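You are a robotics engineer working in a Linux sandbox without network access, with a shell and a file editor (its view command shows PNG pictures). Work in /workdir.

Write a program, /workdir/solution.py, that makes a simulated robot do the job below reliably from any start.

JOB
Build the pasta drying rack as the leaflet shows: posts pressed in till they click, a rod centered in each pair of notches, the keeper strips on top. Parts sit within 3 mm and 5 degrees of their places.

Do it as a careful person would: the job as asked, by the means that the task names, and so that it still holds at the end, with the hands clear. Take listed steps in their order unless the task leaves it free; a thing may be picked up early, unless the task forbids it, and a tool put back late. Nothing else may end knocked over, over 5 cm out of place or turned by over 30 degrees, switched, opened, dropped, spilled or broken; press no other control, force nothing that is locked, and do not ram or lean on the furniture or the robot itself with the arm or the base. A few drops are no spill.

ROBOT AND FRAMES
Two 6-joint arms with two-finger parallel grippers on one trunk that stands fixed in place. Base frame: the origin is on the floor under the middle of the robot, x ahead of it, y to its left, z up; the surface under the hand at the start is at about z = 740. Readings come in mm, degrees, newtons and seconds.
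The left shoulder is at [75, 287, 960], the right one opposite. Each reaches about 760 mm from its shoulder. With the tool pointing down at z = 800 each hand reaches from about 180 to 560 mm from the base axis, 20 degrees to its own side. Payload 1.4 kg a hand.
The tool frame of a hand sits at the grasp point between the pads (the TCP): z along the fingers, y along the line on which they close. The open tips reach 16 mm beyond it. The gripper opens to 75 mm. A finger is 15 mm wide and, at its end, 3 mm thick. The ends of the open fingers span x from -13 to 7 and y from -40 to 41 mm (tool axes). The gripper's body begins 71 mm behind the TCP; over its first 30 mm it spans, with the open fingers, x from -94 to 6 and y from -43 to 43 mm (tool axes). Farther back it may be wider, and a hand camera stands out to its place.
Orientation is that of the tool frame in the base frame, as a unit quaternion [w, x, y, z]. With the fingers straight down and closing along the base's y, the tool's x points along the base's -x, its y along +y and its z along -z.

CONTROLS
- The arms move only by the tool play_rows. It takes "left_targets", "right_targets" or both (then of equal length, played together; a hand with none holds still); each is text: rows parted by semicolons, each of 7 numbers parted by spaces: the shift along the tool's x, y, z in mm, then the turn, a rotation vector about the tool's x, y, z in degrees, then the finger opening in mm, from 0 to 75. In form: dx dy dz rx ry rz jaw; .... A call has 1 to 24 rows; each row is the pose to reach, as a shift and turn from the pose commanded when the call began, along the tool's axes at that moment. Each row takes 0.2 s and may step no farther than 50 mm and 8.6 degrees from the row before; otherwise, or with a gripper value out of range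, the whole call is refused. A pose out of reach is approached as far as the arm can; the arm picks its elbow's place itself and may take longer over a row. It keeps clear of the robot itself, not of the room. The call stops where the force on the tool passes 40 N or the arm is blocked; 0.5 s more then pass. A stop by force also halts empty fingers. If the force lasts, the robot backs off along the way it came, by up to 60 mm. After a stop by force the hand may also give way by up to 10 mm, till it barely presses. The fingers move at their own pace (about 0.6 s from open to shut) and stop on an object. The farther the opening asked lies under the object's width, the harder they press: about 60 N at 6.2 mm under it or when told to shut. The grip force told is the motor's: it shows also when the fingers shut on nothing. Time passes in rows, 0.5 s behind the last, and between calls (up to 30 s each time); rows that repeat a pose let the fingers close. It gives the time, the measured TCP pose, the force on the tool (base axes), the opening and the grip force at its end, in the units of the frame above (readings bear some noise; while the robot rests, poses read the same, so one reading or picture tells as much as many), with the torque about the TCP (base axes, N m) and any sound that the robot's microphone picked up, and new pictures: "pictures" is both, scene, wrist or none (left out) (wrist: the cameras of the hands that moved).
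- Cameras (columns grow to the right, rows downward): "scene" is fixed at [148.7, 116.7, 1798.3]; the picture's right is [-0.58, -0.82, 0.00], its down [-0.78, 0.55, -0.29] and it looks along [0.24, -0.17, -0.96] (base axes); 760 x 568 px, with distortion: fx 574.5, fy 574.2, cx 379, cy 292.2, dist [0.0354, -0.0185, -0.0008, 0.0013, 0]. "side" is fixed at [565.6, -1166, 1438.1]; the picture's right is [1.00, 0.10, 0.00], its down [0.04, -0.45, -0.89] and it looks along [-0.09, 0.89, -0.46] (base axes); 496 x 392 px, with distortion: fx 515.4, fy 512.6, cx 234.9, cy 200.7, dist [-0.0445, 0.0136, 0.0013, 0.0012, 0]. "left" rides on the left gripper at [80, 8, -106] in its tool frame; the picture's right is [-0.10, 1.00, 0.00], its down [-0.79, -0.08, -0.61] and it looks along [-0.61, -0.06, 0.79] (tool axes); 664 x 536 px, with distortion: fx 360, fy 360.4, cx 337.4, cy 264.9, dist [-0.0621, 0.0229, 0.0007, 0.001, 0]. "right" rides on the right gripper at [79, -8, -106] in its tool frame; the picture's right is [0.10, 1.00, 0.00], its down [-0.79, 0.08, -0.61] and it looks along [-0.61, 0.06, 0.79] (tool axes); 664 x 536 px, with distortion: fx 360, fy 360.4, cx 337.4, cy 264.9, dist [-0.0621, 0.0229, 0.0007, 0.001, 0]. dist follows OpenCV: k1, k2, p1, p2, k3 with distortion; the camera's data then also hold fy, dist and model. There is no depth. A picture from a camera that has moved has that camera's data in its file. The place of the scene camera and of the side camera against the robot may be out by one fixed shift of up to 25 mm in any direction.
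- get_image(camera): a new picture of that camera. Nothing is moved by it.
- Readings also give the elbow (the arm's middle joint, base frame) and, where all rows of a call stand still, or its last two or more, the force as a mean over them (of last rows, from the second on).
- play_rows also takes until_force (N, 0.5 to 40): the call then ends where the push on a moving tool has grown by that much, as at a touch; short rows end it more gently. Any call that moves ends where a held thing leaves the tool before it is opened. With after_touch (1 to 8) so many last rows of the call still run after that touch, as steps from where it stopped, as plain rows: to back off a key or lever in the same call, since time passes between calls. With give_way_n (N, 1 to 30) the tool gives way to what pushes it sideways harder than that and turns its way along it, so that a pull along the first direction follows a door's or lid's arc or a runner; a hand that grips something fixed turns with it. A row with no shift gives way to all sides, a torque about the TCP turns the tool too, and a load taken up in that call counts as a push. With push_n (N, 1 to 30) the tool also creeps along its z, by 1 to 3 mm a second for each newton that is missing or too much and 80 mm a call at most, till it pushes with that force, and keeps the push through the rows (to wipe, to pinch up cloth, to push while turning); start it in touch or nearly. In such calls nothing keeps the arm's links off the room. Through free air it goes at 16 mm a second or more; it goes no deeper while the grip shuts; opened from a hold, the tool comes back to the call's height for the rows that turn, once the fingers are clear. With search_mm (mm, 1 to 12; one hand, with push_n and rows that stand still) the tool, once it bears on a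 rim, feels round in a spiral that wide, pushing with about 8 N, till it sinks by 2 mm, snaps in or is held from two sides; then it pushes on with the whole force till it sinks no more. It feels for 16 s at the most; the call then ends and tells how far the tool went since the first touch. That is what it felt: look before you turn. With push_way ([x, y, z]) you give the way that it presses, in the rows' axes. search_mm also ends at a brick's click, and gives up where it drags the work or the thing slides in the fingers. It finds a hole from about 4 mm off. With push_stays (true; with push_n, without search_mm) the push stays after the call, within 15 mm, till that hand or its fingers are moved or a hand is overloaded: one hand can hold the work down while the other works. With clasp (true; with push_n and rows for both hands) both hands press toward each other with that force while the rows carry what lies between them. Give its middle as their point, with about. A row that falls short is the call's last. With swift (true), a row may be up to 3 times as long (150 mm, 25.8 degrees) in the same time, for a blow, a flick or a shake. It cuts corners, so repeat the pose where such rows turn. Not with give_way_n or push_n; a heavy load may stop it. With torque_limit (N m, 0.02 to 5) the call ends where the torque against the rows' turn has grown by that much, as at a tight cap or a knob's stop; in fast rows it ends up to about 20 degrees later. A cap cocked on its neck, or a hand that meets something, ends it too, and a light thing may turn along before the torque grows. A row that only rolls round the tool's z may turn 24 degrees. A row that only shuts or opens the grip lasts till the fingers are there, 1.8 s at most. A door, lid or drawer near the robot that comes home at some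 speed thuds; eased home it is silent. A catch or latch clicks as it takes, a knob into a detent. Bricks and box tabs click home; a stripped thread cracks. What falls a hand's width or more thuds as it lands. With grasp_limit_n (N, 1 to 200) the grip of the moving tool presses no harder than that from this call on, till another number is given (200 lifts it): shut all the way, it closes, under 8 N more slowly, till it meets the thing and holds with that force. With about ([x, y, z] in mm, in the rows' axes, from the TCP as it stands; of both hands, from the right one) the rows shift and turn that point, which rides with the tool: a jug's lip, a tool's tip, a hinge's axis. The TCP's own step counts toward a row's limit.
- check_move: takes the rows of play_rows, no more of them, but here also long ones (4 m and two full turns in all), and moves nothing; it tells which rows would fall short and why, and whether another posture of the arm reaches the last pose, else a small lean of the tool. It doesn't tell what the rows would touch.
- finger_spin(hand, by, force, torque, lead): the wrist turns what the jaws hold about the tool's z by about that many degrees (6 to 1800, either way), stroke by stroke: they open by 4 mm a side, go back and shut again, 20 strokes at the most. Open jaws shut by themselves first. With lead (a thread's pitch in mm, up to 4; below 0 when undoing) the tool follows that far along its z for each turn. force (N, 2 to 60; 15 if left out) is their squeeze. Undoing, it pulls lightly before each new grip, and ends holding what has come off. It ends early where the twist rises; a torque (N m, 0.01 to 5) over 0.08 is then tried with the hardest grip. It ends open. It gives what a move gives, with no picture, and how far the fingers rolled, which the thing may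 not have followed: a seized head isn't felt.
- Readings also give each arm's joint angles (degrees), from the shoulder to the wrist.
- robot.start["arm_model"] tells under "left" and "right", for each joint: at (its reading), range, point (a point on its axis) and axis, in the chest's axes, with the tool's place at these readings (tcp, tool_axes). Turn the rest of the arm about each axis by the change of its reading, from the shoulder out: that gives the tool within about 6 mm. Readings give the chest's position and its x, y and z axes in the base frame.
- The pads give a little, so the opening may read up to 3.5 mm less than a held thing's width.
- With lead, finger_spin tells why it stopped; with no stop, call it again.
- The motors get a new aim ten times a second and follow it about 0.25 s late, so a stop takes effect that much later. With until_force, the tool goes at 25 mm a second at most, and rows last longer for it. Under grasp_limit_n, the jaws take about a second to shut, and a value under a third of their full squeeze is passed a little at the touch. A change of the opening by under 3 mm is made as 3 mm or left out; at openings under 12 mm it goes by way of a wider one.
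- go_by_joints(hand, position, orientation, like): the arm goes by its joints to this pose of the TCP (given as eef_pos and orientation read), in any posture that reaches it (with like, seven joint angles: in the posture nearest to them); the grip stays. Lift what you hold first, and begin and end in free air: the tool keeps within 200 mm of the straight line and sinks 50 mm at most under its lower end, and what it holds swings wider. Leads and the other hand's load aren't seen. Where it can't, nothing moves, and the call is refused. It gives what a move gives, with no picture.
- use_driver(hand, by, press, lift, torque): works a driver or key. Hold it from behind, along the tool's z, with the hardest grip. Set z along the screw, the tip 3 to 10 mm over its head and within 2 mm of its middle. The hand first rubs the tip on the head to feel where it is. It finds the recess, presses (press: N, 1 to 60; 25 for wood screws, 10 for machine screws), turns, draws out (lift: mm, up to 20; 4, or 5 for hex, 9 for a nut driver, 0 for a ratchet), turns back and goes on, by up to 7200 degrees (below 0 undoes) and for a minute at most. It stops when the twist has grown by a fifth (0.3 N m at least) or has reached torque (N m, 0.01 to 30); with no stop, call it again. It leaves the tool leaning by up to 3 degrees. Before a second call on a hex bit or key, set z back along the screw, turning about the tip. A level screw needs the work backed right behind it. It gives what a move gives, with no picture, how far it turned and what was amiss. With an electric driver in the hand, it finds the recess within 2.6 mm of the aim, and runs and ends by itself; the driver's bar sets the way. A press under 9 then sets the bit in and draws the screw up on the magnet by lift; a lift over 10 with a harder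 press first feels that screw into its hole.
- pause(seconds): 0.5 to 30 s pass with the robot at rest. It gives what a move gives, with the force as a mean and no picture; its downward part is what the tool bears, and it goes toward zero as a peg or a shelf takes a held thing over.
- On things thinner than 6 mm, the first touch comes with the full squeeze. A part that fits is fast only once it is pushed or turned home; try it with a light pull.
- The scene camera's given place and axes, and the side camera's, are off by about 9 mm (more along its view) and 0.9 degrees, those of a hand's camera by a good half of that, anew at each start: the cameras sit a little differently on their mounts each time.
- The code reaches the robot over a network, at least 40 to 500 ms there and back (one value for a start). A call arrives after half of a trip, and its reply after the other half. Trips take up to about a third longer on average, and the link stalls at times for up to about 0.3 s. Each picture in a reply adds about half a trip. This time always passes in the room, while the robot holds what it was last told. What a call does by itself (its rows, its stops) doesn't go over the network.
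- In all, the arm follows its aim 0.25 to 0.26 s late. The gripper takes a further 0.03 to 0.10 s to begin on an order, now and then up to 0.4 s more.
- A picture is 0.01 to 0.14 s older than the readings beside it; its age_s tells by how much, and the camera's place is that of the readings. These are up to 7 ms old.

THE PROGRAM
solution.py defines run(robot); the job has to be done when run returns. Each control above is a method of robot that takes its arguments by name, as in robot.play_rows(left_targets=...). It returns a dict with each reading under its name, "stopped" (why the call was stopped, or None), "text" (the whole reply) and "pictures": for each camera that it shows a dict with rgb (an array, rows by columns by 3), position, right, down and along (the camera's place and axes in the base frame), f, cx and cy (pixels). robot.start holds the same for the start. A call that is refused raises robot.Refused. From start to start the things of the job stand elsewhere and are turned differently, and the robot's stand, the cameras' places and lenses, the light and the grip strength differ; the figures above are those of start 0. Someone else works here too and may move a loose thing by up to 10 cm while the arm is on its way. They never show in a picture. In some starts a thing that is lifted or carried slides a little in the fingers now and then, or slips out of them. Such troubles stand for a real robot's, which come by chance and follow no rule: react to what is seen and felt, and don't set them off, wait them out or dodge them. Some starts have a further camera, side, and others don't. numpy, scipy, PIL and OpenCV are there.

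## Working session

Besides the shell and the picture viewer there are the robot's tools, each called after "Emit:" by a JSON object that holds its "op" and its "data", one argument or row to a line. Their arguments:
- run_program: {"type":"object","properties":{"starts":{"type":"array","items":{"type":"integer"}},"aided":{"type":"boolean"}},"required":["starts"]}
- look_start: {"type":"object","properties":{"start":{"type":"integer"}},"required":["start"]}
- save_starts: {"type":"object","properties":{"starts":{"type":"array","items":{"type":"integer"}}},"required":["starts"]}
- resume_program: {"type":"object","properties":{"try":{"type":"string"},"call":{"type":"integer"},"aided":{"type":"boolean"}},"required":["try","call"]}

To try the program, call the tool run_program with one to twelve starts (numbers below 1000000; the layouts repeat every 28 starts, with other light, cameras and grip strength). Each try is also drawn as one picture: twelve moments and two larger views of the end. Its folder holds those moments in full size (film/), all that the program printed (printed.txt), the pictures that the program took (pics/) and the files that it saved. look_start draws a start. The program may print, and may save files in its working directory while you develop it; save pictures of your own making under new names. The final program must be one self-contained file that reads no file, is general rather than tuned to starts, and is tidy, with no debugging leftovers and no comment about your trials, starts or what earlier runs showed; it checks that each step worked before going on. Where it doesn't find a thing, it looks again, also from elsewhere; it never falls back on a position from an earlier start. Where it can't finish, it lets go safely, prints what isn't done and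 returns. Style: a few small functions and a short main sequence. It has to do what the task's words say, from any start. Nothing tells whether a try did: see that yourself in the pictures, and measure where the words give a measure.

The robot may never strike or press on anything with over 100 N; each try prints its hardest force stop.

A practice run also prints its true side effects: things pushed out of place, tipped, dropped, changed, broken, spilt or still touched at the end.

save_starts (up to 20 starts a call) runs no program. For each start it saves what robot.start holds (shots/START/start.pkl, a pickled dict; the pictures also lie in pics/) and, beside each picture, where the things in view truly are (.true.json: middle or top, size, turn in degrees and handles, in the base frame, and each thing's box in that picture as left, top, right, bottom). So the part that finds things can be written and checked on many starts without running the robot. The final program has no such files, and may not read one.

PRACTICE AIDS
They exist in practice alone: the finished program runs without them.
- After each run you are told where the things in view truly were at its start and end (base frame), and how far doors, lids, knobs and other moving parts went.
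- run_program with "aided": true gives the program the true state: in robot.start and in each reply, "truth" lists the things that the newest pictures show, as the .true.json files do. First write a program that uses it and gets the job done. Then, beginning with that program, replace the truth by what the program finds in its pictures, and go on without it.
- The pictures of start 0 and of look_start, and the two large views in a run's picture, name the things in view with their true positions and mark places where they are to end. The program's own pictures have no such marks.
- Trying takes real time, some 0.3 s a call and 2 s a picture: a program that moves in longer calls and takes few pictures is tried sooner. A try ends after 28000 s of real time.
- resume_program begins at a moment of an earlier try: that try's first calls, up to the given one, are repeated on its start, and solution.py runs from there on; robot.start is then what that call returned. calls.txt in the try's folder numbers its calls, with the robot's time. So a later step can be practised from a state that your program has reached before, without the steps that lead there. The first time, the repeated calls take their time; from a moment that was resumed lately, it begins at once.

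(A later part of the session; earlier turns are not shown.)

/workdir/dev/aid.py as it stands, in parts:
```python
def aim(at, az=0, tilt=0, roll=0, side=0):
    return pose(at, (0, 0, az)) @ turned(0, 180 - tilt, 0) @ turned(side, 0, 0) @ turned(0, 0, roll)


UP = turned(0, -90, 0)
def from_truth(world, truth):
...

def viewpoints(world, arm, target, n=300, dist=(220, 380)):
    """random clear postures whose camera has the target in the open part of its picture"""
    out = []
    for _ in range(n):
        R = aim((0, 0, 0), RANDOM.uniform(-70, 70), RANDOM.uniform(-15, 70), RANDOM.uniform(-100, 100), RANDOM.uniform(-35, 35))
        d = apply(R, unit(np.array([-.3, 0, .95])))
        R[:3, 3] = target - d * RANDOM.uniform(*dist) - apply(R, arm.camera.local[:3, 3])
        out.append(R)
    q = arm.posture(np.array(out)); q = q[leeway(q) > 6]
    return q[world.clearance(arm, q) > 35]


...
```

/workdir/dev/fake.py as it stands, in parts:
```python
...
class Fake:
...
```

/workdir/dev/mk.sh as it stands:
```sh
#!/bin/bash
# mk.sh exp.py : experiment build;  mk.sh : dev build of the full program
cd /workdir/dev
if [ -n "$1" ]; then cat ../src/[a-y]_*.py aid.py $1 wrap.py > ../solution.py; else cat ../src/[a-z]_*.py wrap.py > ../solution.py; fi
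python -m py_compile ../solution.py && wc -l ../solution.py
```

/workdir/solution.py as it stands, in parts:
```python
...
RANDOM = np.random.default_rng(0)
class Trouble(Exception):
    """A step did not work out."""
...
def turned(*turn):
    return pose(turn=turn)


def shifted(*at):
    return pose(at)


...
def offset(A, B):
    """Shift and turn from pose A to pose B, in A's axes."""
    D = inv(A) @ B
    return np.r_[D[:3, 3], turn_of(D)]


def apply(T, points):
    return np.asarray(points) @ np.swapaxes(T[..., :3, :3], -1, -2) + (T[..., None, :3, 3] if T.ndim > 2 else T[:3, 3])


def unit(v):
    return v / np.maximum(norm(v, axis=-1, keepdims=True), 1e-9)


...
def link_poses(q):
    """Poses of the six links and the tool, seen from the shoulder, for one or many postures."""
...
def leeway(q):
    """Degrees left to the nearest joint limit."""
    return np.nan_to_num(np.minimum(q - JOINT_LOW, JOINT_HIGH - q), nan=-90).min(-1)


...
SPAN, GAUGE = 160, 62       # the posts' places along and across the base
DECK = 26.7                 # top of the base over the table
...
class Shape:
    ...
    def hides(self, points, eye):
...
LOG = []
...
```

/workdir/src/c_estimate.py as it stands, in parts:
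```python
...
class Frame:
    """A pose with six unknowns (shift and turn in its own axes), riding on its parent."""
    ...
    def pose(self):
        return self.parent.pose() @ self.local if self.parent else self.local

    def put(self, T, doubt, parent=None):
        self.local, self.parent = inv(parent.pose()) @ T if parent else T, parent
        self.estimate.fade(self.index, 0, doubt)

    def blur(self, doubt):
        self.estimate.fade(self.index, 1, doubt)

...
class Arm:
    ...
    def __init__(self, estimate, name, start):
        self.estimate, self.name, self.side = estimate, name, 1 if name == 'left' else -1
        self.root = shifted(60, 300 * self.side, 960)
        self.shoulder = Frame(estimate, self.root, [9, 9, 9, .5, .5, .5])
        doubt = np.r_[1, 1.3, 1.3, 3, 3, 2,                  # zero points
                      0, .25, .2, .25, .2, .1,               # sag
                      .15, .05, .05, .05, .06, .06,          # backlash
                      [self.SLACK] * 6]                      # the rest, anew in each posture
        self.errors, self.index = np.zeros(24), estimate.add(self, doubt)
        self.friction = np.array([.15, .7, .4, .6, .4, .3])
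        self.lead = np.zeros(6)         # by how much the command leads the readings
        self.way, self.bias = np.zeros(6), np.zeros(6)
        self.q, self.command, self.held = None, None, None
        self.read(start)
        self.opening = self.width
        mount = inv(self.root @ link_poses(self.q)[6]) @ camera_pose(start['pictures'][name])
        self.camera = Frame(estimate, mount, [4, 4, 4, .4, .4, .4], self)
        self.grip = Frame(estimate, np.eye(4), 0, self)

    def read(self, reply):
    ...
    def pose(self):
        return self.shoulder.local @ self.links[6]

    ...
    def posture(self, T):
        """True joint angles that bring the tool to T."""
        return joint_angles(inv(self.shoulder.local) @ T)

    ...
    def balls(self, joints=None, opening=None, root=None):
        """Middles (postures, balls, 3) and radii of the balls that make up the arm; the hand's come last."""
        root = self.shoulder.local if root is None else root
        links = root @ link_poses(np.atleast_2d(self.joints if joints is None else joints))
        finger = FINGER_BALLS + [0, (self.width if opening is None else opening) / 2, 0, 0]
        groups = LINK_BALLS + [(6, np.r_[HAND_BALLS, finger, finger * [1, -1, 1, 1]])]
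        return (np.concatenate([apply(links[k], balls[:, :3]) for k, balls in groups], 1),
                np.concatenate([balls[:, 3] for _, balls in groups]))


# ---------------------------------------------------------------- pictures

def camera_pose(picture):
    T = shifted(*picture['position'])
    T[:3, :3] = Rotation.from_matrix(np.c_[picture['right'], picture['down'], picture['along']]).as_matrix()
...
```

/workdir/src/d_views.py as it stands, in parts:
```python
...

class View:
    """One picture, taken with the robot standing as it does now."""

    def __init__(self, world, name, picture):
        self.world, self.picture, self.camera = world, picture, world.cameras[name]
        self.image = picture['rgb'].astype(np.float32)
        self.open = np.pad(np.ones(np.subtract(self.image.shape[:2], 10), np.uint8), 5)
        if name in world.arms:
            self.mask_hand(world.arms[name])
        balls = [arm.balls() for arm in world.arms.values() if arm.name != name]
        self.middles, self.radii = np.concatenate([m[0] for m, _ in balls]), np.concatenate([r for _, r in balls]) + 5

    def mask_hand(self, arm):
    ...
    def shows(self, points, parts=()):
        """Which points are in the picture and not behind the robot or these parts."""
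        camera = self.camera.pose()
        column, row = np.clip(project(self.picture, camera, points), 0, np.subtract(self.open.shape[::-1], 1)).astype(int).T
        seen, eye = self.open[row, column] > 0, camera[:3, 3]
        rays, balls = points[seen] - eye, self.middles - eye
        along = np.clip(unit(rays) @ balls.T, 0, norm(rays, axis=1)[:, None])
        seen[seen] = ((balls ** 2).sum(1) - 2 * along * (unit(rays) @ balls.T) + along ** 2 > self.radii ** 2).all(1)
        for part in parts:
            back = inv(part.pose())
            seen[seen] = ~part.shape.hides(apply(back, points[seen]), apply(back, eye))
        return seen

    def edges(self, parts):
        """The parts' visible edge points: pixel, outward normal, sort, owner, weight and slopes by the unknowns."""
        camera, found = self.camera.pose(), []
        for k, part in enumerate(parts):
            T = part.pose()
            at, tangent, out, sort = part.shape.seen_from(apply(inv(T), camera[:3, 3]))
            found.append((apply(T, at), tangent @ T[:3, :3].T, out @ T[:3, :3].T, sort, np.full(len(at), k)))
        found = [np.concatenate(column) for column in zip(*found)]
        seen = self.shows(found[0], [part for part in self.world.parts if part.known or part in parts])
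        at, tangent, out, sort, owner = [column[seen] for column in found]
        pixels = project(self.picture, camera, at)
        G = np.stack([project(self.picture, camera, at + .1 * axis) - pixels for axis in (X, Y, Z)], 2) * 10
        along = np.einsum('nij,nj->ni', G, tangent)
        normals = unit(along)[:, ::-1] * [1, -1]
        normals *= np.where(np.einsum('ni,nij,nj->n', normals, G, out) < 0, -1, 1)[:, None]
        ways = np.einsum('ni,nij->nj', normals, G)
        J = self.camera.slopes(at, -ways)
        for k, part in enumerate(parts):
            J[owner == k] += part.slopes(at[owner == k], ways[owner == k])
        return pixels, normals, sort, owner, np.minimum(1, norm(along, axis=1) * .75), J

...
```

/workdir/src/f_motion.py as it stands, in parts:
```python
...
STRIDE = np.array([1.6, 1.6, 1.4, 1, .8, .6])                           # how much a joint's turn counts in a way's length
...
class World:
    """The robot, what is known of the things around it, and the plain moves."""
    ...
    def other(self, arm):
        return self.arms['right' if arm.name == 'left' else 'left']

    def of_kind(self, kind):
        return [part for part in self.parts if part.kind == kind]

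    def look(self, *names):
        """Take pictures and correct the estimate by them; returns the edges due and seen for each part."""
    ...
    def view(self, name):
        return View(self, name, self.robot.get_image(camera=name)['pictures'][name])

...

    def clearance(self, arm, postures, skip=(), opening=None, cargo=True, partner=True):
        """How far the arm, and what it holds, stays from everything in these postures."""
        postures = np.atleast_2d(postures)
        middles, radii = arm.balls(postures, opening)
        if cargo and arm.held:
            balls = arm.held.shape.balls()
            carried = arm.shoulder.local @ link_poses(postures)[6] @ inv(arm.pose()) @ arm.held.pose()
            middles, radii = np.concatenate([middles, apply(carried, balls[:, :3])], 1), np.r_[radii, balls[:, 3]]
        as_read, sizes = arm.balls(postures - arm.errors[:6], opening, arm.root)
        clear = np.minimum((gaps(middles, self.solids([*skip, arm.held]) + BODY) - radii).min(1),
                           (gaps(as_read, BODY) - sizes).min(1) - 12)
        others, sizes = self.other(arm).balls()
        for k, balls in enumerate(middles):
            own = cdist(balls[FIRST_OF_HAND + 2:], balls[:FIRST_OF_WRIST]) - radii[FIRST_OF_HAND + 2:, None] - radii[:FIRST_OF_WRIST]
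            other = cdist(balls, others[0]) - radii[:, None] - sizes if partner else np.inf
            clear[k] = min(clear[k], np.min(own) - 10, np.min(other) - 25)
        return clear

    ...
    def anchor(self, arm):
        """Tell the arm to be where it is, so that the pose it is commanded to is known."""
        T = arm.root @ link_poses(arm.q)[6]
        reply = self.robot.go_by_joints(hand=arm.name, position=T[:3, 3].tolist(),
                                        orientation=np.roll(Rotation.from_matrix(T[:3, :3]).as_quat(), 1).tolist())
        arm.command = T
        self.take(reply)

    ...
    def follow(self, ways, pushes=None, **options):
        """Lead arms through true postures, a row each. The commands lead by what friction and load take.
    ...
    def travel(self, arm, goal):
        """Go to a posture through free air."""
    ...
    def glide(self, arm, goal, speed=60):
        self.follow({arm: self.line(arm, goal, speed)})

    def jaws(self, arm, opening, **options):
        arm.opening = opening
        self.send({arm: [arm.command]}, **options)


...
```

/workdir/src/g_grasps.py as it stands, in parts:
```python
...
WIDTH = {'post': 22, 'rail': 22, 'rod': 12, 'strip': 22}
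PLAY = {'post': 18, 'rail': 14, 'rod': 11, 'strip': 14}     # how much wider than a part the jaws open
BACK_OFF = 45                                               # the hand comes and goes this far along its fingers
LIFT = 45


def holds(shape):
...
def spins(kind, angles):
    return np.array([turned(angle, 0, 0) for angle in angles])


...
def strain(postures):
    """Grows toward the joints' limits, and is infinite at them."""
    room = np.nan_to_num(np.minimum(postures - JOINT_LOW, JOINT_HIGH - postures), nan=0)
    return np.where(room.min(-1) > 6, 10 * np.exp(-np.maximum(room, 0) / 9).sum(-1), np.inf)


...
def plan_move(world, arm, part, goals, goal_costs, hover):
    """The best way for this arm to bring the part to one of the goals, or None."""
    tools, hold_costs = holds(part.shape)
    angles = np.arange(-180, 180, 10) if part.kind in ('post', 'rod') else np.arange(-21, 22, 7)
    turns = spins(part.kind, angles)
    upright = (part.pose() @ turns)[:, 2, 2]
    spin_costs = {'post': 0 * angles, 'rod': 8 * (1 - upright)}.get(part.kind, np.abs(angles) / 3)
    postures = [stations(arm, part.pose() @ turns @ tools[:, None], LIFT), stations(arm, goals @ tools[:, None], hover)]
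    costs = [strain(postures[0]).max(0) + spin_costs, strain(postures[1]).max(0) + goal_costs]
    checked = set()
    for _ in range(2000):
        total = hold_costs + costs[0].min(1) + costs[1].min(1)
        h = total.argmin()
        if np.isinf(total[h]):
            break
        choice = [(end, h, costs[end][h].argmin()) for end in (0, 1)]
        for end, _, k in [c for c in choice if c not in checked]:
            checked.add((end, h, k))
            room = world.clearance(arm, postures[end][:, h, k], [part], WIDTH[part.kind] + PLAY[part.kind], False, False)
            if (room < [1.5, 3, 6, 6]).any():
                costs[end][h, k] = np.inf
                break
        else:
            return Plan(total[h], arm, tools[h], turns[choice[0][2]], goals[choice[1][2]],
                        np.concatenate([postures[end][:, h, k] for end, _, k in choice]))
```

```bash
cd /workdir/src; python - <<'E'
s=open('f_motion.py').read()
s=s.replace("cargo=True, partner=True):","cargo=True, partner=None):")
s=s.replace('''        """How far the arm, and what it holds, stays from everything in these postures."""
''','''        """How far the arm, and what it holds, stays from everything in these postures.

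        partner gives balls to keep clear of in place of the other arm as it stands.
        """
        opening = opening or max(arm.width, arm.opening)
''')
s=s.replace("        others, sizes = self.other(arm).balls()\n","        others = self.other(arm).all_balls() if partner is None else partner\n")
s=s.replace("other = cdist(balls, others[0]) - radii[:, None] - sizes if partner else np.inf\n            clear[k] = min(clear[k], np.min(own) - 10, np.min(other) - 25)",
"other = cdist(balls, others[:, :3]) - radii[:, None] - others[:, 3]\n            clear[k] = min(clear[k], own.min() - 10, other.min(initial=np.inf) - 25)")
open('f_motion.py','w').write(s)
s=open('g_grasps.py').read()
s=s.replace("PLAY[part.kind], False, False)","PLAY[part.kind], False, NO_BALLS)")
s=s.replace("LIFT = 45\n","LIFT = 45\nNO_BALLS = np.zeros((0, 4))\n")
open('g_grasps.py','w').write(s)
s=open('c_estimate.py').read()
s=s.replace("        self.grip = Frame(estimate, np.eye(4), 0, self)\n","")
s=s.replace('''                np.concatenate([balls[:, 3] for _, balls in groups]))
''','''                np.concatenate([balls[:, 3] for _, balls in groups]))

    def all_balls(self, joints=None):
        """Rows of x, y, z and radius."""
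        middles, radii = self.balls(joints)
        return np.c_[middles.reshape(-1, 3), np.tile(radii, len(middles))]
''')
open('c_estimate.py','w').write(s)
s=open('d_views.py').read()
s=s.replace('''        balls = [arm.balls() for arm in world.arms.values() if arm.name != name]
        self.middles, self.radii = np.concatenate([m[0] for m, _ in balls]), np.concatenate([r for _, r in balls]) + 5
''','''        self.balls = np.concatenate([arm.all_balls() for arm in world.arms.values() if arm.name != name])
''')
a=s.index("        seen, eye = self.open[row");b=s.index("    def edges(self")
s=s[:a]+'''        seen = self.open[row, column] > 0
        seen[seen] = in_sight(points[seen], camera[:3, 3], self.balls, parts)
        return seen

'''+s[b:]
s=s.replace('''class View:''','''def in_sight(points, eye, balls, parts):
    """Which points are not behind these balls or parts."""
    rays, middles = points - eye, balls[:, :3] - eye
    abreast = unit(rays) @ middles.T
    along = np.clip(abreast, 0, norm(rays, axis=1)[:, None])
    seen = ((middles ** 2).sum(1) - 2 * along * abreast + along ** 2 > (balls[:, 3] + 5) ** 2).all(1)
    for part in parts:
        back = inv(part.pose())
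        seen[seen] = ~part.shape.hides(apply(back, points[seen]), apply(back, eye))
    return seen


class View:''')
open('d_views.py','w').write(s)
E
cat > h_skills.py <<'E'


# ---------------------------------------------------------------- looking, picking and placing

def viewpoints(arm, target, distances):
    """Random postures in which the hand's camera has the target in the middle above the fingers."""
    n = 4000
    heading, down, roll = RANDOM.uniform((-180, 15, -180), (180, 90, 180), (n, 3)).T
    tools = np.tile(np.eye(4), (n, 1, 1))
    sight = Rotation.from_euler('ZYZ', np.c_[heading, 90 + down, roll], degrees=True)
    tools[:, :3, :3] = (sight * Rotation.from_euler('y', 16, degrees=True)).as_matrix()
    eyes = target - sight.apply(Z) * RANDOM.uniform(*distances, (n, 1))
    tools[:, :3, 3] = eyes - tools[:, :3, :3] @ arm.camera.local[:3, 3]
    postures = arm.posture(tools)
    return postures[leeway(postures) > 10]


def watch(world, arm, points, partner, distances=(200, 450)):
    """Bring the arm to where its camera sees the points, well clear of the other arm's balls."""
    postures = np.r_[[arm.joints], viewpoints(arm, points.mean(0), distances)]
    cameras = arm.shoulder.local @ link_poses(postures)[6] @ arm.camera.local
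    local = apply(inv(cameras), points)
    right, down = np.moveaxis(local[..., :2] / np.maximum(local[..., 2:], 1), -1, 0)
    framed = (np.abs(right) < .82) & (down > -.68) & (down < np.maximum(-.17, np.abs(right) - .55))
    way = norm((postures - arm.joints) * STRIDE, axis=1)
    costs = norm(local, axis=2).mean(1) / 100 + way / 150 + .7 * (way > 0) + strain(postures) / 3
    best, least = None, np.inf
    for k in np.argsort(costs + 12 * (1 - framed.mean(1)))[:250]:
        if costs[k] + 12 * (1 - framed[k].mean()) < least and world.clearance(arm, postures[k], partner=partner)[0] > 30:
            seen = framed[k] & in_sight(points, cameras[k, :3, 3], partner, [p for p in world.parts if p.known])
            if costs[k] + 12 * (1 - seen.mean()) < least:
                best, least = k, costs[k] + 12 * (1 - seen.mean())
    if best is None:
        raise Trouble(f'no place for the {arm.name} arm to look from')
    if best:
        arm.opening = 75
        world.travel(arm, postures[best])


def holding(arm, part):
    return -4.5 < arm.width - WIDTH[part.kind] < 2


def pick(world, part, plan):
    arm = plan.arm
    arm.opening = WIDTH[part.kind] + PLAY[part.kind]
    world.travel(arm, arm.posture(part.pose() @ plan.spin @ plan.hold @ shifted(0, 0, -BACK_OFF)))
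    due, seen = world.look(arm.name)[part]
    print('pick', part.kind, due, seen)  # DEV
    tool = part.pose() @ plan.spin @ plan.hold
    world.glide(arm, tool @ shifted(0, 0, -20))
    world.glide(arm, tool)
    print('  miss', offset(tool, arm.pose()))  # DEV
    world.jaws(arm, 0)
    print('  miss', offset(tool, arm.pose()), arm.width)  # DEV
    if not holding(arm, part):
        raise Trouble(f'missed a {part.kind}')
    meant = arm.pose() @ inv(plan.hold)
    miss = offset(meant, part.pose() @ plan.spin)
    part.put(meant @ pose(miss[:3] * [1, 0, 1], miss[3:] * Y), [1, .5, 1, .3, .7, .4], arm)
    arm.held = part
    world.glide(arm, shifted(0, 0, LIFT) @ arm.pose(), 80)


def tool_for(arm, goal):
    """The pose of the tool that brings what it holds to the goal."""
    return goal @ inv(arm.held.pose()) @ arm.pose()


def release(world, arm, doubt):
    part, arm.held = arm.held, None
    part.put(part.pose(), doubt)
    world.jaws(arm, WIDTH[part.kind] + PLAY[part.kind])
    world.glide(arm, arm.pose() @ shifted(0, 0, -BACK_OFF), 80)
E
cd ../dev; cat >> aid.py <<'E'


def begin(robot, n=5):
    w = World(robot); from_truth(w, robot.start['truth'])
    if w.base.pose()[1, 0] < 0: w.base.put(w.base.pose() @ turned(0, 0, 180), [.5, .5, 0, 0, 0, .4])
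    L, R = w.arms['left'], w.arms['right']
    for a in (L, R): w.anchor(a)
    for a in (L, R):
        w.glide(a, shifted(0, 0, max(0, 1040 - a.pose()[2, 3])) @ a.pose() @ turned(0, -8, 0), 150)
        home(w, a)
    w.look('scene', 'side')
    for a in (L, R):
        for k in range(n):
            q = viewpoints(a, w.base.pose()[:3, 3] + [-60, 60 * a.side, 20], (220, 380))[:60]
            w.travel(a, q[w.clearance(a, q) > 35][0]); w.look(a.name)
        home(w, a)
    return w, L, R


def home(w, a): w.travel(a, a.posture(aim((330, 450 * a.side, 1070), 20 * a.side, 35)))
def sounds(): return [l for l in LOG[-1][2]['text'].split('\n') if l and not l.startswith(('left_', 'right_', 'chest', 'clock')) and 'allow a turn' not in l]
E
sed -i 's/^def viewpoints(world/def viewpoints_old(world/' aid.py
cat > e5.py <<'E'


def run(robot):
    w, L, R = begin(robot)
    posts = w.of_kind('post')
    for post, (hx, hy) in ((posts[0], (-SPAN, GAUGE)), (posts[3], (-SPAN, -GAUGE))):
        seat = w.base.pose() @ shifted(hx, hy, DECK) @ UP
        goals = seat @ spins('post', range(-180, 180, 10))
        plan = plan_move(w, R, post, goals, np.zeros(len(goals)), 45)
        print('plan', plan.cost, plan.hold[:3, 2], plan.postures[[0, 4]])
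        watch(w, L, post.pose()[:3, 3] + np.array([[0, 0, 50], [0, 0, 200]]), R.all_balls(plan.postures[:4]))
        print(w.look('left')[post], post.pose()[:3, 3])
        pick(w, post, plan)
        goal = lambda z: shifted(0, 0, z) @ w.base.pose() @ local
        local = inv(w.base.pose()) @ plan.goal
        watch(w, L, apply(seat, [[1, 0, 0], [40, 0, 0]]), R.all_balls(plan.postures), (150, 300))
        w.travel(R, R.posture(tool_for(R, goal(45))))
        post.blur([1, 0, 1, 0, 1, 0])
        for c in ('left', 'right', 'scene'):
            print(c, w.look(c)[post], offset(inv(plan.hold), post.local))
        for z in (30, 23, 23, 23):
            w.glide(R, tool_for(R, goal(z))); print(z, (post.pose() - goal(0))[:3, 3], offset(post.pose(), goal(0))[3:], R.force)
        print(w.look('left')[post], (post.pose() - goal(0))[:3, 3])
        for z in (23, 12, 6, 0):
            w.glide(R, tool_for(R, goal(z)), 30); print(z, (post.pose() - goal(0))[:3, 3], offset(post.pose(), goal(0))[3:], R.force, sounds())
        v = w.view('left')
        if (post.pose() - goal(0))[2, 3] < 14:
            for F in (4, 8, 12, 16, 20, 25, 30, 15, 0):
                q = R.posture(tool_for(R, goal((post.pose() - goal(0))[2, 3])))
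                pt = apply(post.local, 0 * X)
                w.follow({R: [q] * 3}, {R: ([-F * Z] * 3, pt)})
                print('F', F, (post.pose() - goal(0))[:3, 3], offset(post.pose(), goal(0))[3:], R.force, sounds())
            v = w.view('left')
            release(w, R, [2, 1, 1, 0, 1, 1]); print(w.look('left')[post], (post.pose() - goal(0))[:3, 3])
        else:
            w.glide(R, tool_for(R, goal(45))); return
    home(w, R)
    rods = w.of_kind('rod'); C = rods[4].pose()
    for rail, x in zip(w.of_kind('rail'), (-35, 35)):
        goals = np.array([C @ pose((x, 0, 18), (0, 0, a)) for a in (90, -90)])
        plan = plan_move(w, L, rail, goals, np.zeros(2), 40)
        print('plan', plan.cost, plan.hold[:3, 2:], plan.postures[[0, 4]])
        pick(w, rail, plan)
        w.travel(L, L.posture(tool_for(L, shifted(0, 0, 40) @ plan.goal)))
        print(w.look('left')[rail], offset(inv(plan.hold), rail.local))
        w.glide(L, tool_for(L, plan.goal)); print(offset(plan.goal, rail.pose()))
        release(w, L, [2, 2, 1, 1, .5, 1]); print(w.look('left')[rail], offset(plan.goal, rail.pose()))
    home(w, L); w.look('scene')
E
./mk.sh e5.py; cat > ft.py <<'E'
from fake import *
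import importlib.util,os,time,sys
os.chdir('/tmp');sp=importlib.util.spec_from_file_location('sol','/workdir/solution.py');m=importlib.util.module_from_spec(sp);sp.loader.exec_module(m)
m.holding=lambda a,p:True
f=Fake(int(sys.argv[1]));m.run(f);print(f.clock)
E
python ft.py 8 | grep -E "plan|calls|Err|^[0-9.]*$"
```

```text
1113 ../solution.py
plan 0.8484358055120287 [-0.91  0.   -0.42] [[-2.71 -5.19 30.04 40.17  1.15 -2.46]
plan 1.3061691065742589 [-0.82  0.   -0.57] [[-10.85  31.7  -12.44  36.22   6.2   -8.92]
calls 73 real 10 cpu 19Traceback (most recent call last):
  File "/workdir/dev/ft.py", line 5, in <module>
    f=Fake(int(sys.argv[1]));m.run(f);print(f.clock)
                             ~~~~~^^^
  File "/workdir/solution.py", line 1110, in run
    real_run(Spy(robot))
    ~~~~~~~~^^^^^^^^^^^^
  File "/workdir/solution.py", line 1040, in run
    pick(w, post, plan)
    ~~~~^^^^^^^^^^^^^^^
  File "/workdir/solution.py", line 935, in pick
    world.travel(arm, arm.posture(part.pose() @ plan.spin @ plan.hold @ shifted(0, 0, -BACK_OFF)))
    ~~~~~~~~~~~~^^^^^^^^^^^^^^^^^^^^^^^^^^^^^^^^^^^^^^^^^^^^^^^^^^^^^^^^^^^^^^^^^^^^^^^^^^^^^^^^^^
  File "/workdir/solution.py", line 783, in travel
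    raise Trouble(f'no free way for the {arm.name} arm')
sol.Trouble: no free way for the right arm
```

```bash
cd /workdir; ls; wc -l src/*.py dev/*.py; cat src/a_geometry.py src/b_shapes.py
```

```text
__pycache__
dev
k0.py
pics
runs
shots
solution.py
src
start0
summ.py
  120 src/a_geometry.py
  156 src/b_shapes.py
  166 src/c_estimate.py
  170 src/d_views.py
  198 src/f_motion.py
   78 src/g_grasps.py
   74 src/h_skills.py
   65 dev/aid.py
   56 dev/base.py
   28 dev/cal0.py
   12 dev/e1.py
   42 dev/e2.py
   46 dev/e3.py
   25 dev/e4.py
   48 dev/e5.py
   27 dev/fake.py
    5 dev/ft.py
   20 dev/geo.py
   22 dev/keep.py
   24 dev/keep2.py
   11 dev/lay.py
   21 dev/lib.py
   13 dev/mont.py
   35 dev/mv.py
   22 dev/pl.py
   15 dev/rp.py
   13 dev/t.py
   32 dev/t2.py
  226 dev/vis.py
   38 dev/wrap.py
 1808 total
"""Builds the pasta drying rack: posts, rails, rods, keeper strips.

One estimate holds the poses of all parts and the errors of both arms and all cameras. Every
picture refines it, by fitting the edges of the parts' models. Units: mm, degrees, newtons.
"""
import itertools

import cv2
import numpy as np
from numpy.linalg import inv, norm
from scipy.sparse.csgraph import dijkstra
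from scipy.spatial.distance import cdist
from scipy.spatial.transform import Rotation

X, Y, Z = np.eye(3)
RANDOM = np.random.default_rng(0)


class Trouble(Exception):
    """A step did not work out."""


# ---------------------------------------------------------------- geometry

def pose(at=(0, 0, 0), turn=(0, 0, 0)):
    T = np.eye(4)
    T[:3, :3], T[:3, 3] = Rotation.from_rotvec(np.array(turn, float), degrees=True).as_matrix(), at
    return T


def turned(*turn):
    return pose(turn=turn)


def shifted(*at):
    return pose(at)


def turn_of(T):
    return Rotation.from_matrix(T[:3, :3]).as_rotvec(degrees=True)


def offset(A, B):
    """Shift and turn from pose A to pose B, in A's axes."""
    D = inv(A) @ B
    return np.r_[D[:3, 3], turn_of(D)]


def apply(T, points):
    return np.asarray(points) @ np.swapaxes(T[..., :3, :3], -1, -2) + (T[..., None, :3, 3] if T.ndim > 2 else T[:3, 3])


def unit(v):
    return v / np.maximum(norm(v, axis=-1, keepdims=True), 1e-9)


def ramp(x, low, high):
    return np.clip((x - low) / (high - low), 0, 1)


def between(A, B, n):
    """n poses on the straight way from A to B, ending at B."""
    d = offset(A, B)
    return np.array([A @ pose(d[:3] * f, d[3:] * f) for f in np.arange(1, n + 1) / n])


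# ---------------------------------------------------------------- the arm's links

LINKS = [((0, 0, 0), 2), ((20, 0, 0), 1), ((0, 0, 264), 1), ((245, 0, 60), 1), ((74, 0, 0), 2), ((0, 0, 0), 0)]
TOOL = pose((166.3, 0, -44), (0, 90, 0))
JOINT_LOW = np.array([-110, -88, -62, -88, -88, -118])
JOINT_HIGH = np.array([110, 118, 85, 88, 88, 118])


def link_poses(q):
    """Poses of the six links and the tool, seen from the shoulder, for one or many postures."""
    q = np.radians(q)
    T, out = np.eye(4), []
    for k, (at, axis) in enumerate(LINKS):
        i, j = (axis + 1) % 3, (axis + 2) % 3
        L = np.tile(np.eye(4), q.shape[:-1] + (1, 1))
        L[..., :3, 3] = at
        L[..., i, i] = L[..., j, j] = np.cos(q[..., k])
        L[..., j, i], L[..., i, j] = np.sin(q[..., k]), -np.sin(q[..., k])
        T = T @ L
        out.append(T)
    return np.array(out + [T @ TOOL])


def joint_angles(T):
    """Postures for one or many tool poses, seen from the shoulder; nan beyond the arm's length."""
    x, z = T[..., :3, 0], T[..., :3, 2]
    wrist = T[..., :3, 3] - 44 * x - 166.3 * z
    swing = np.arctan2(wrist[..., 1], wrist[..., 0])
    ahead = np.stack([np.cos(swing), np.sin(swing), 0 * swing], -1)
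    left = np.cross(Z, ahead)
    yaw = np.arcsin(np.clip((z * left).sum(-1), -1, 1))
    pitch = np.arctan2(-z[..., 2], (z * ahead).sum(-1))
    r = (wrist * ahead).sum(-1) - 20 - 74 * np.cos(pitch)
    h = wrist[..., 2] + 74 * np.sin(pitch)
    d, upper, fore = np.hypot(r, h), 264, np.hypot(245, 60)
    with np.errstate(invalid='ignore'):
        lift = np.pi / 2 - np.arctan2(h, r) - np.arccos((upper ** 2 + d ** 2 - fore ** 2) / (2 * upper * d))
        bend = np.pi / 2 + np.arctan2(60, 245) - np.arccos((upper ** 2 + fore ** 2 - d ** 2) / (2 * upper * fore))
    up = ahead * np.sin(pitch)[..., None] + Z * np.cos(pitch)[..., None]
    roll = np.arctan2((T[..., :3, 1] * up).sum(-1), -(x * up).sum(-1))
    return np.degrees(np.stack([swing, lift, bend, pitch - lift - bend, yaw, roll], -1))


def leeway(q):
    """Degrees left to the nearest joint limit."""
    return np.nan_to_num(np.minimum(q - JOINT_LOW, JOINT_HIGH - q), nan=-90).min(-1)


def jacobian(q, point=None):
    """Shift (mm) and turn (rad) of the tool, or a point that rides on it, for each joint's turn (rad)."""
    links = link_poses(q)
    axes = np.array([T[:3, axis] for T, (_, axis) in zip(links, LINKS)])
    point = links[6][:3, 3] if point is None else point
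    return np.c_[np.cross(axes, point - links[:6, :3, 3]), axes].T


# ---------------------------------------------------------------- models of the things

TABLE = 740                 # height of the table top
SPAN, GAUGE = 160, 62       # the posts' places along and across the base
DECK = 26.7                 # top of the base over the table
TENON, BARREL, PIN = 19, 186, 42
PITCH = 32                  # from notch to notch
OUTLINE, CREASE, HOLE = range(3)


class Shape:
    """Edges for fitting to pictures, and solids that hide and obstruct. The long axis is x."""

    def __init__(self, kind):
        self.kind = kind
        self.edges = np.zeros((0, 13))      # point, tangent, normals of the two faces, sort
        self.rings = np.zeros((0, 3))       # round bodies: x, radius, slope
        self.solids = np.zeros((0, 7))      # low corner, high corner, round or not

    def line(self, a, b, face, other, margin=1.5):
        a, way = np.array(a, float), np.subtract(b, a)
        steps = np.linspace(margin, norm(way) - margin, max(2, int(norm(way) / (2 if norm(way) < 30 else 4))))
        self.edges = np.r_[self.edges, [[*(a + s * unit(way)), *unit(way), *face, *other, OUTLINE] for s in steps]]

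    def circle(self, middle, radius, face, sort):
        for angle in range(0, 360, 15):
            out = apply(pose(turn=face * angle), Y)
            side = -out if sort == HOLE else out
            self.edges = np.r_[self.edges, [[*(middle + radius * out), *np.cross(face, out), *face, *side, sort]]]

    def solid(self, low, high, round_=False):
        self.solids = np.r_[self.solids, [[*low, *high, round_]]]
        return self

    def box(self, low, high):
        ends, axes = np.array([low, high], float), np.eye(3)
        for i, u, v in itertools.product(range(3), (0, 1), (0, 1)):
            j, k = (i + 1) % 3, (i + 2) % 3
            corner = axes[j] * ends[u] + axes[k] * ends[v]
            self.line(*(corner + axes[i] * ends), axes[j] * (2 * u - 1), axes[k] * (2 * v - 1))
        return self.solid(low, high)

    def barrel(self, x0, x1, r0, r1=None):
        r1, n = r1 or r0, max(2, int((x1 - x0) / 3))
        f = (np.arange(n) + .5) / n
        self.rings = np.r_[self.rings, np.c_[x0 + f * (x1 - x0), r0 + f * (r1 - r0), np.full(n, (r1 - r0) / (x1 - x0))]]
        return self.solid((x0, -min(r0, r1), -min(r0, r1)), (x1, min(r0, r1), min(r0, r1)), True)

    def balls(self):
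        if self.kind == 'post':
            return np.r_[beads((6 - TENON, 0, 0), (BARREL + PIN - 6, 0, 0), 6), beads((8, 0, 0), (BARREL - 8, 0, 0), 12)]
        length, width = self.solids[:, 3:5].max(0)
        return beads((width - length, 0, 0), (length - width, 0, 0), width + 1)

    def seen_from(self, eye):
        """Points, tangents, outward directions and sorts of the edges that face the eye."""
        at, tangent, face, other = np.split(self.edges[:, :12], 4, 1)
        sort, view = self.edges[:, 12].astype(int), unit(eye - at)
        a, b = (view * face).sum(1), (view * other).sum(1)
        out = np.where((sort == HOLE)[:, None], other, face + other)
        sort = np.where((sort == OUTLINE) & (np.minimum(a, b) > .02), CREASE, sort)
        keep = np.choose(sort, [np.maximum(a, b) > .1, np.minimum(a, b) > .1, a > .2])
        found = [(at[keep], tangent[keep], out[keep], sort[keep])]
        x, radius, slope = self.rings.T
        for sign in (-1, 1):
            graze = np.arccos(np.clip((radius + slope * (eye[0] - x)) / norm(eye[1:]), -1, 1))
            angle = np.arctan2(eye[2], eye[1]) + sign * graze
            out = np.c_[0 * x, np.cos(angle), np.sin(angle)]
            found.append((out * radius[:, None] + np.outer(x, X), X + out * slope[:, None], out, np.full(len(x), OUTLINE)))
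        return [np.concatenate(column) for column in zip(*found)]

    def hides(self, points, eye):
        way = eye - points
        way[np.abs(way) < 1e-6] = 1e-6
        hidden = np.zeros(len(points), bool)
        for *corners, round_ in self.solids:
            a, b = (np.add(corners[:3], .4) - points) / way, (np.add(corners[3:], -.4) - points) / way
            enter, leave = np.minimum(a, b).max(1), np.maximum(a, b).min(1)
            if round_:
                square = (way[:, 1:] ** 2).sum(1)
                middle = -(points[:, 1:] * way[:, 1:]).sum(1) / square
                half = middle ** 2 - ((points[:, 1:] ** 2).sum(1) - (corners[5] - .4) ** 2) / square
                half = np.sign(half) * np.sqrt(np.abs(half))
                enter, leave = np.maximum(enter, middle - half), np.minimum(leave, middle + half)
            hidden |= (leave > enter) & (leave > 0) & (enter < 1)
        return hidden


def base_shape():
    shape = Shape('base').box((-180, -85, 3), (180, 85, DECK))
    for x, y in itertools.product((-SPAN, SPAN), (-GAUGE, GAUGE)):
        shape.circle(np.array([x, y, DECK]), 6.25, Z, HOLE)
    return shape


def post_shape():
    shape = Shape('post').barrel(-TENON, 0, 6).barrel(0, BARREL, 11)
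    shape.barrel(BARREL, BARREL + PIN - 6, 6).barrel(BARREL + PIN - 6, BARREL + PIN, 6, 3.5)
    for x, radius, face in ((-TENON, 6, -X), (0, 11, -X), (BARREL, 11, X), (BARREL + PIN, 3.5, X)):
        shape.circle(x * X, radius, face, OUTLINE)
    return shape


def rail_shape():
    shape = Shape('rail').solid((-180, -11, -11), (180, 11, -1))
    cuts = [-180] + [PITCH * k + e * 6.5 for k in range(-4, 5) for e in (-1, 1)] + [180]
    for a, b in zip(cuts[::2], cuts[1::2]):
        shape.solid((a, -11, -1), (b, 11, 11))
    for e in (-1, 1):
        shape.line((-180, 11 * e, -11), (180, 11 * e, -11), -Z, e * Y)
        for f in (-1, 1):
            shape.line((180 * e, -11, 11 * f), (180 * e, 11, 11 * f), f * Z, e * X)
            shape.line((180 * e, 11 * f, -11), (180 * e, 11 * f, 11), e * X, f * Y)
            shape.circle(np.array([SPAN * e, 0, 11 * f]), 6.55, f * Z, HOLE)
        for k, (a, b) in enumerate(zip(cuts, cuts[1:])):
            shape.line((a, 11 * e, (11, -1)[k % 2]), (b, 11 * e, (11, -1)[k % 2]), Z, e * Y, 3)
            for x, face in ((a, X), (b, -X)) if k % 2 else ():
                shape.line((x, 11 * e, -1), (x, 11 * e, 9), face, e * Y)
    return shape


def rod_shape():
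    shape = Shape('rod').barrel(-110, 110, 6)
    for face in (-X, X):
        shape.circle(110 * face, 6, face, OUTLINE)
    return shape


def strip_shape():
    shape = Shape('strip').box((-180, -11, -6), (180, 11, 6))
    for x, face in itertools.product((-SPAN, SPAN), (-Z, Z)):
        shape.circle(x * X + 6 * face, 6.5, face, HOLE)
    return shape


def beads(a, b, radius, last_radius=None):
    """Balls (x, y, z, radius) in a row from a to b."""
    ends = np.array([[*a, radius], [*b, last_radius or radius]], float)
    return np.linspace(*ends, int(norm(np.subtract(b, a)) / ends[:, 3].mean() / 1.1) + 2)


# The robot's body as balls: on the links by their numbers, on the hand, and on a finger, whose pad is at y = 0.
LINK_BALLS = [(1, beads((0, 0, 130), (0, 0, 264), 45)),
              (2, beads((20, 0, 45), (245, 0, 60), 42, 38)),
              (3, beads((74, 0, 0), (74, 0, 60), 39))]
FIRST_OF_WRIST, FIRST_OF_HAND = np.cumsum([len(balls) for _, balls in LINK_BALLS])[1:]
HAND_BALLS = np.concatenate([beads((-44, 0, -170), (-44, 0, -110), 33),
                             *[beads((x, -32, -86), (x, 32, -86), 19) for x in (-79, -56, -32, -9)],
                             beads((-10, 0, -125), (70, 0, -115), 12), [[85, 0, -113, 24], [-78, 0, -108, 20]]])
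FINGER_BALLS = np.concatenate([beads((3, 1, 13.5), (3, 2, -4), 2.5, 3.5), beads((-5, 1, 13.5), (-12, 2, -4), 2.5, 3.5),
                               beads((1, 3, -10), (-3, 12, -64), 5, 13), beads((-13, 3, -10), (-74, 12, -66), 5, 13),
                               beads((-16, 5, -28), (-38, 12, -64), 8, 13)])
FINGER_CORNERS = np.array([(x, y, z) for xs, ys, z in (((-7, 6), (0, 3), 16), ((-85, 7), (0, 21), -71))
                           for x in xs for y in ys])
```

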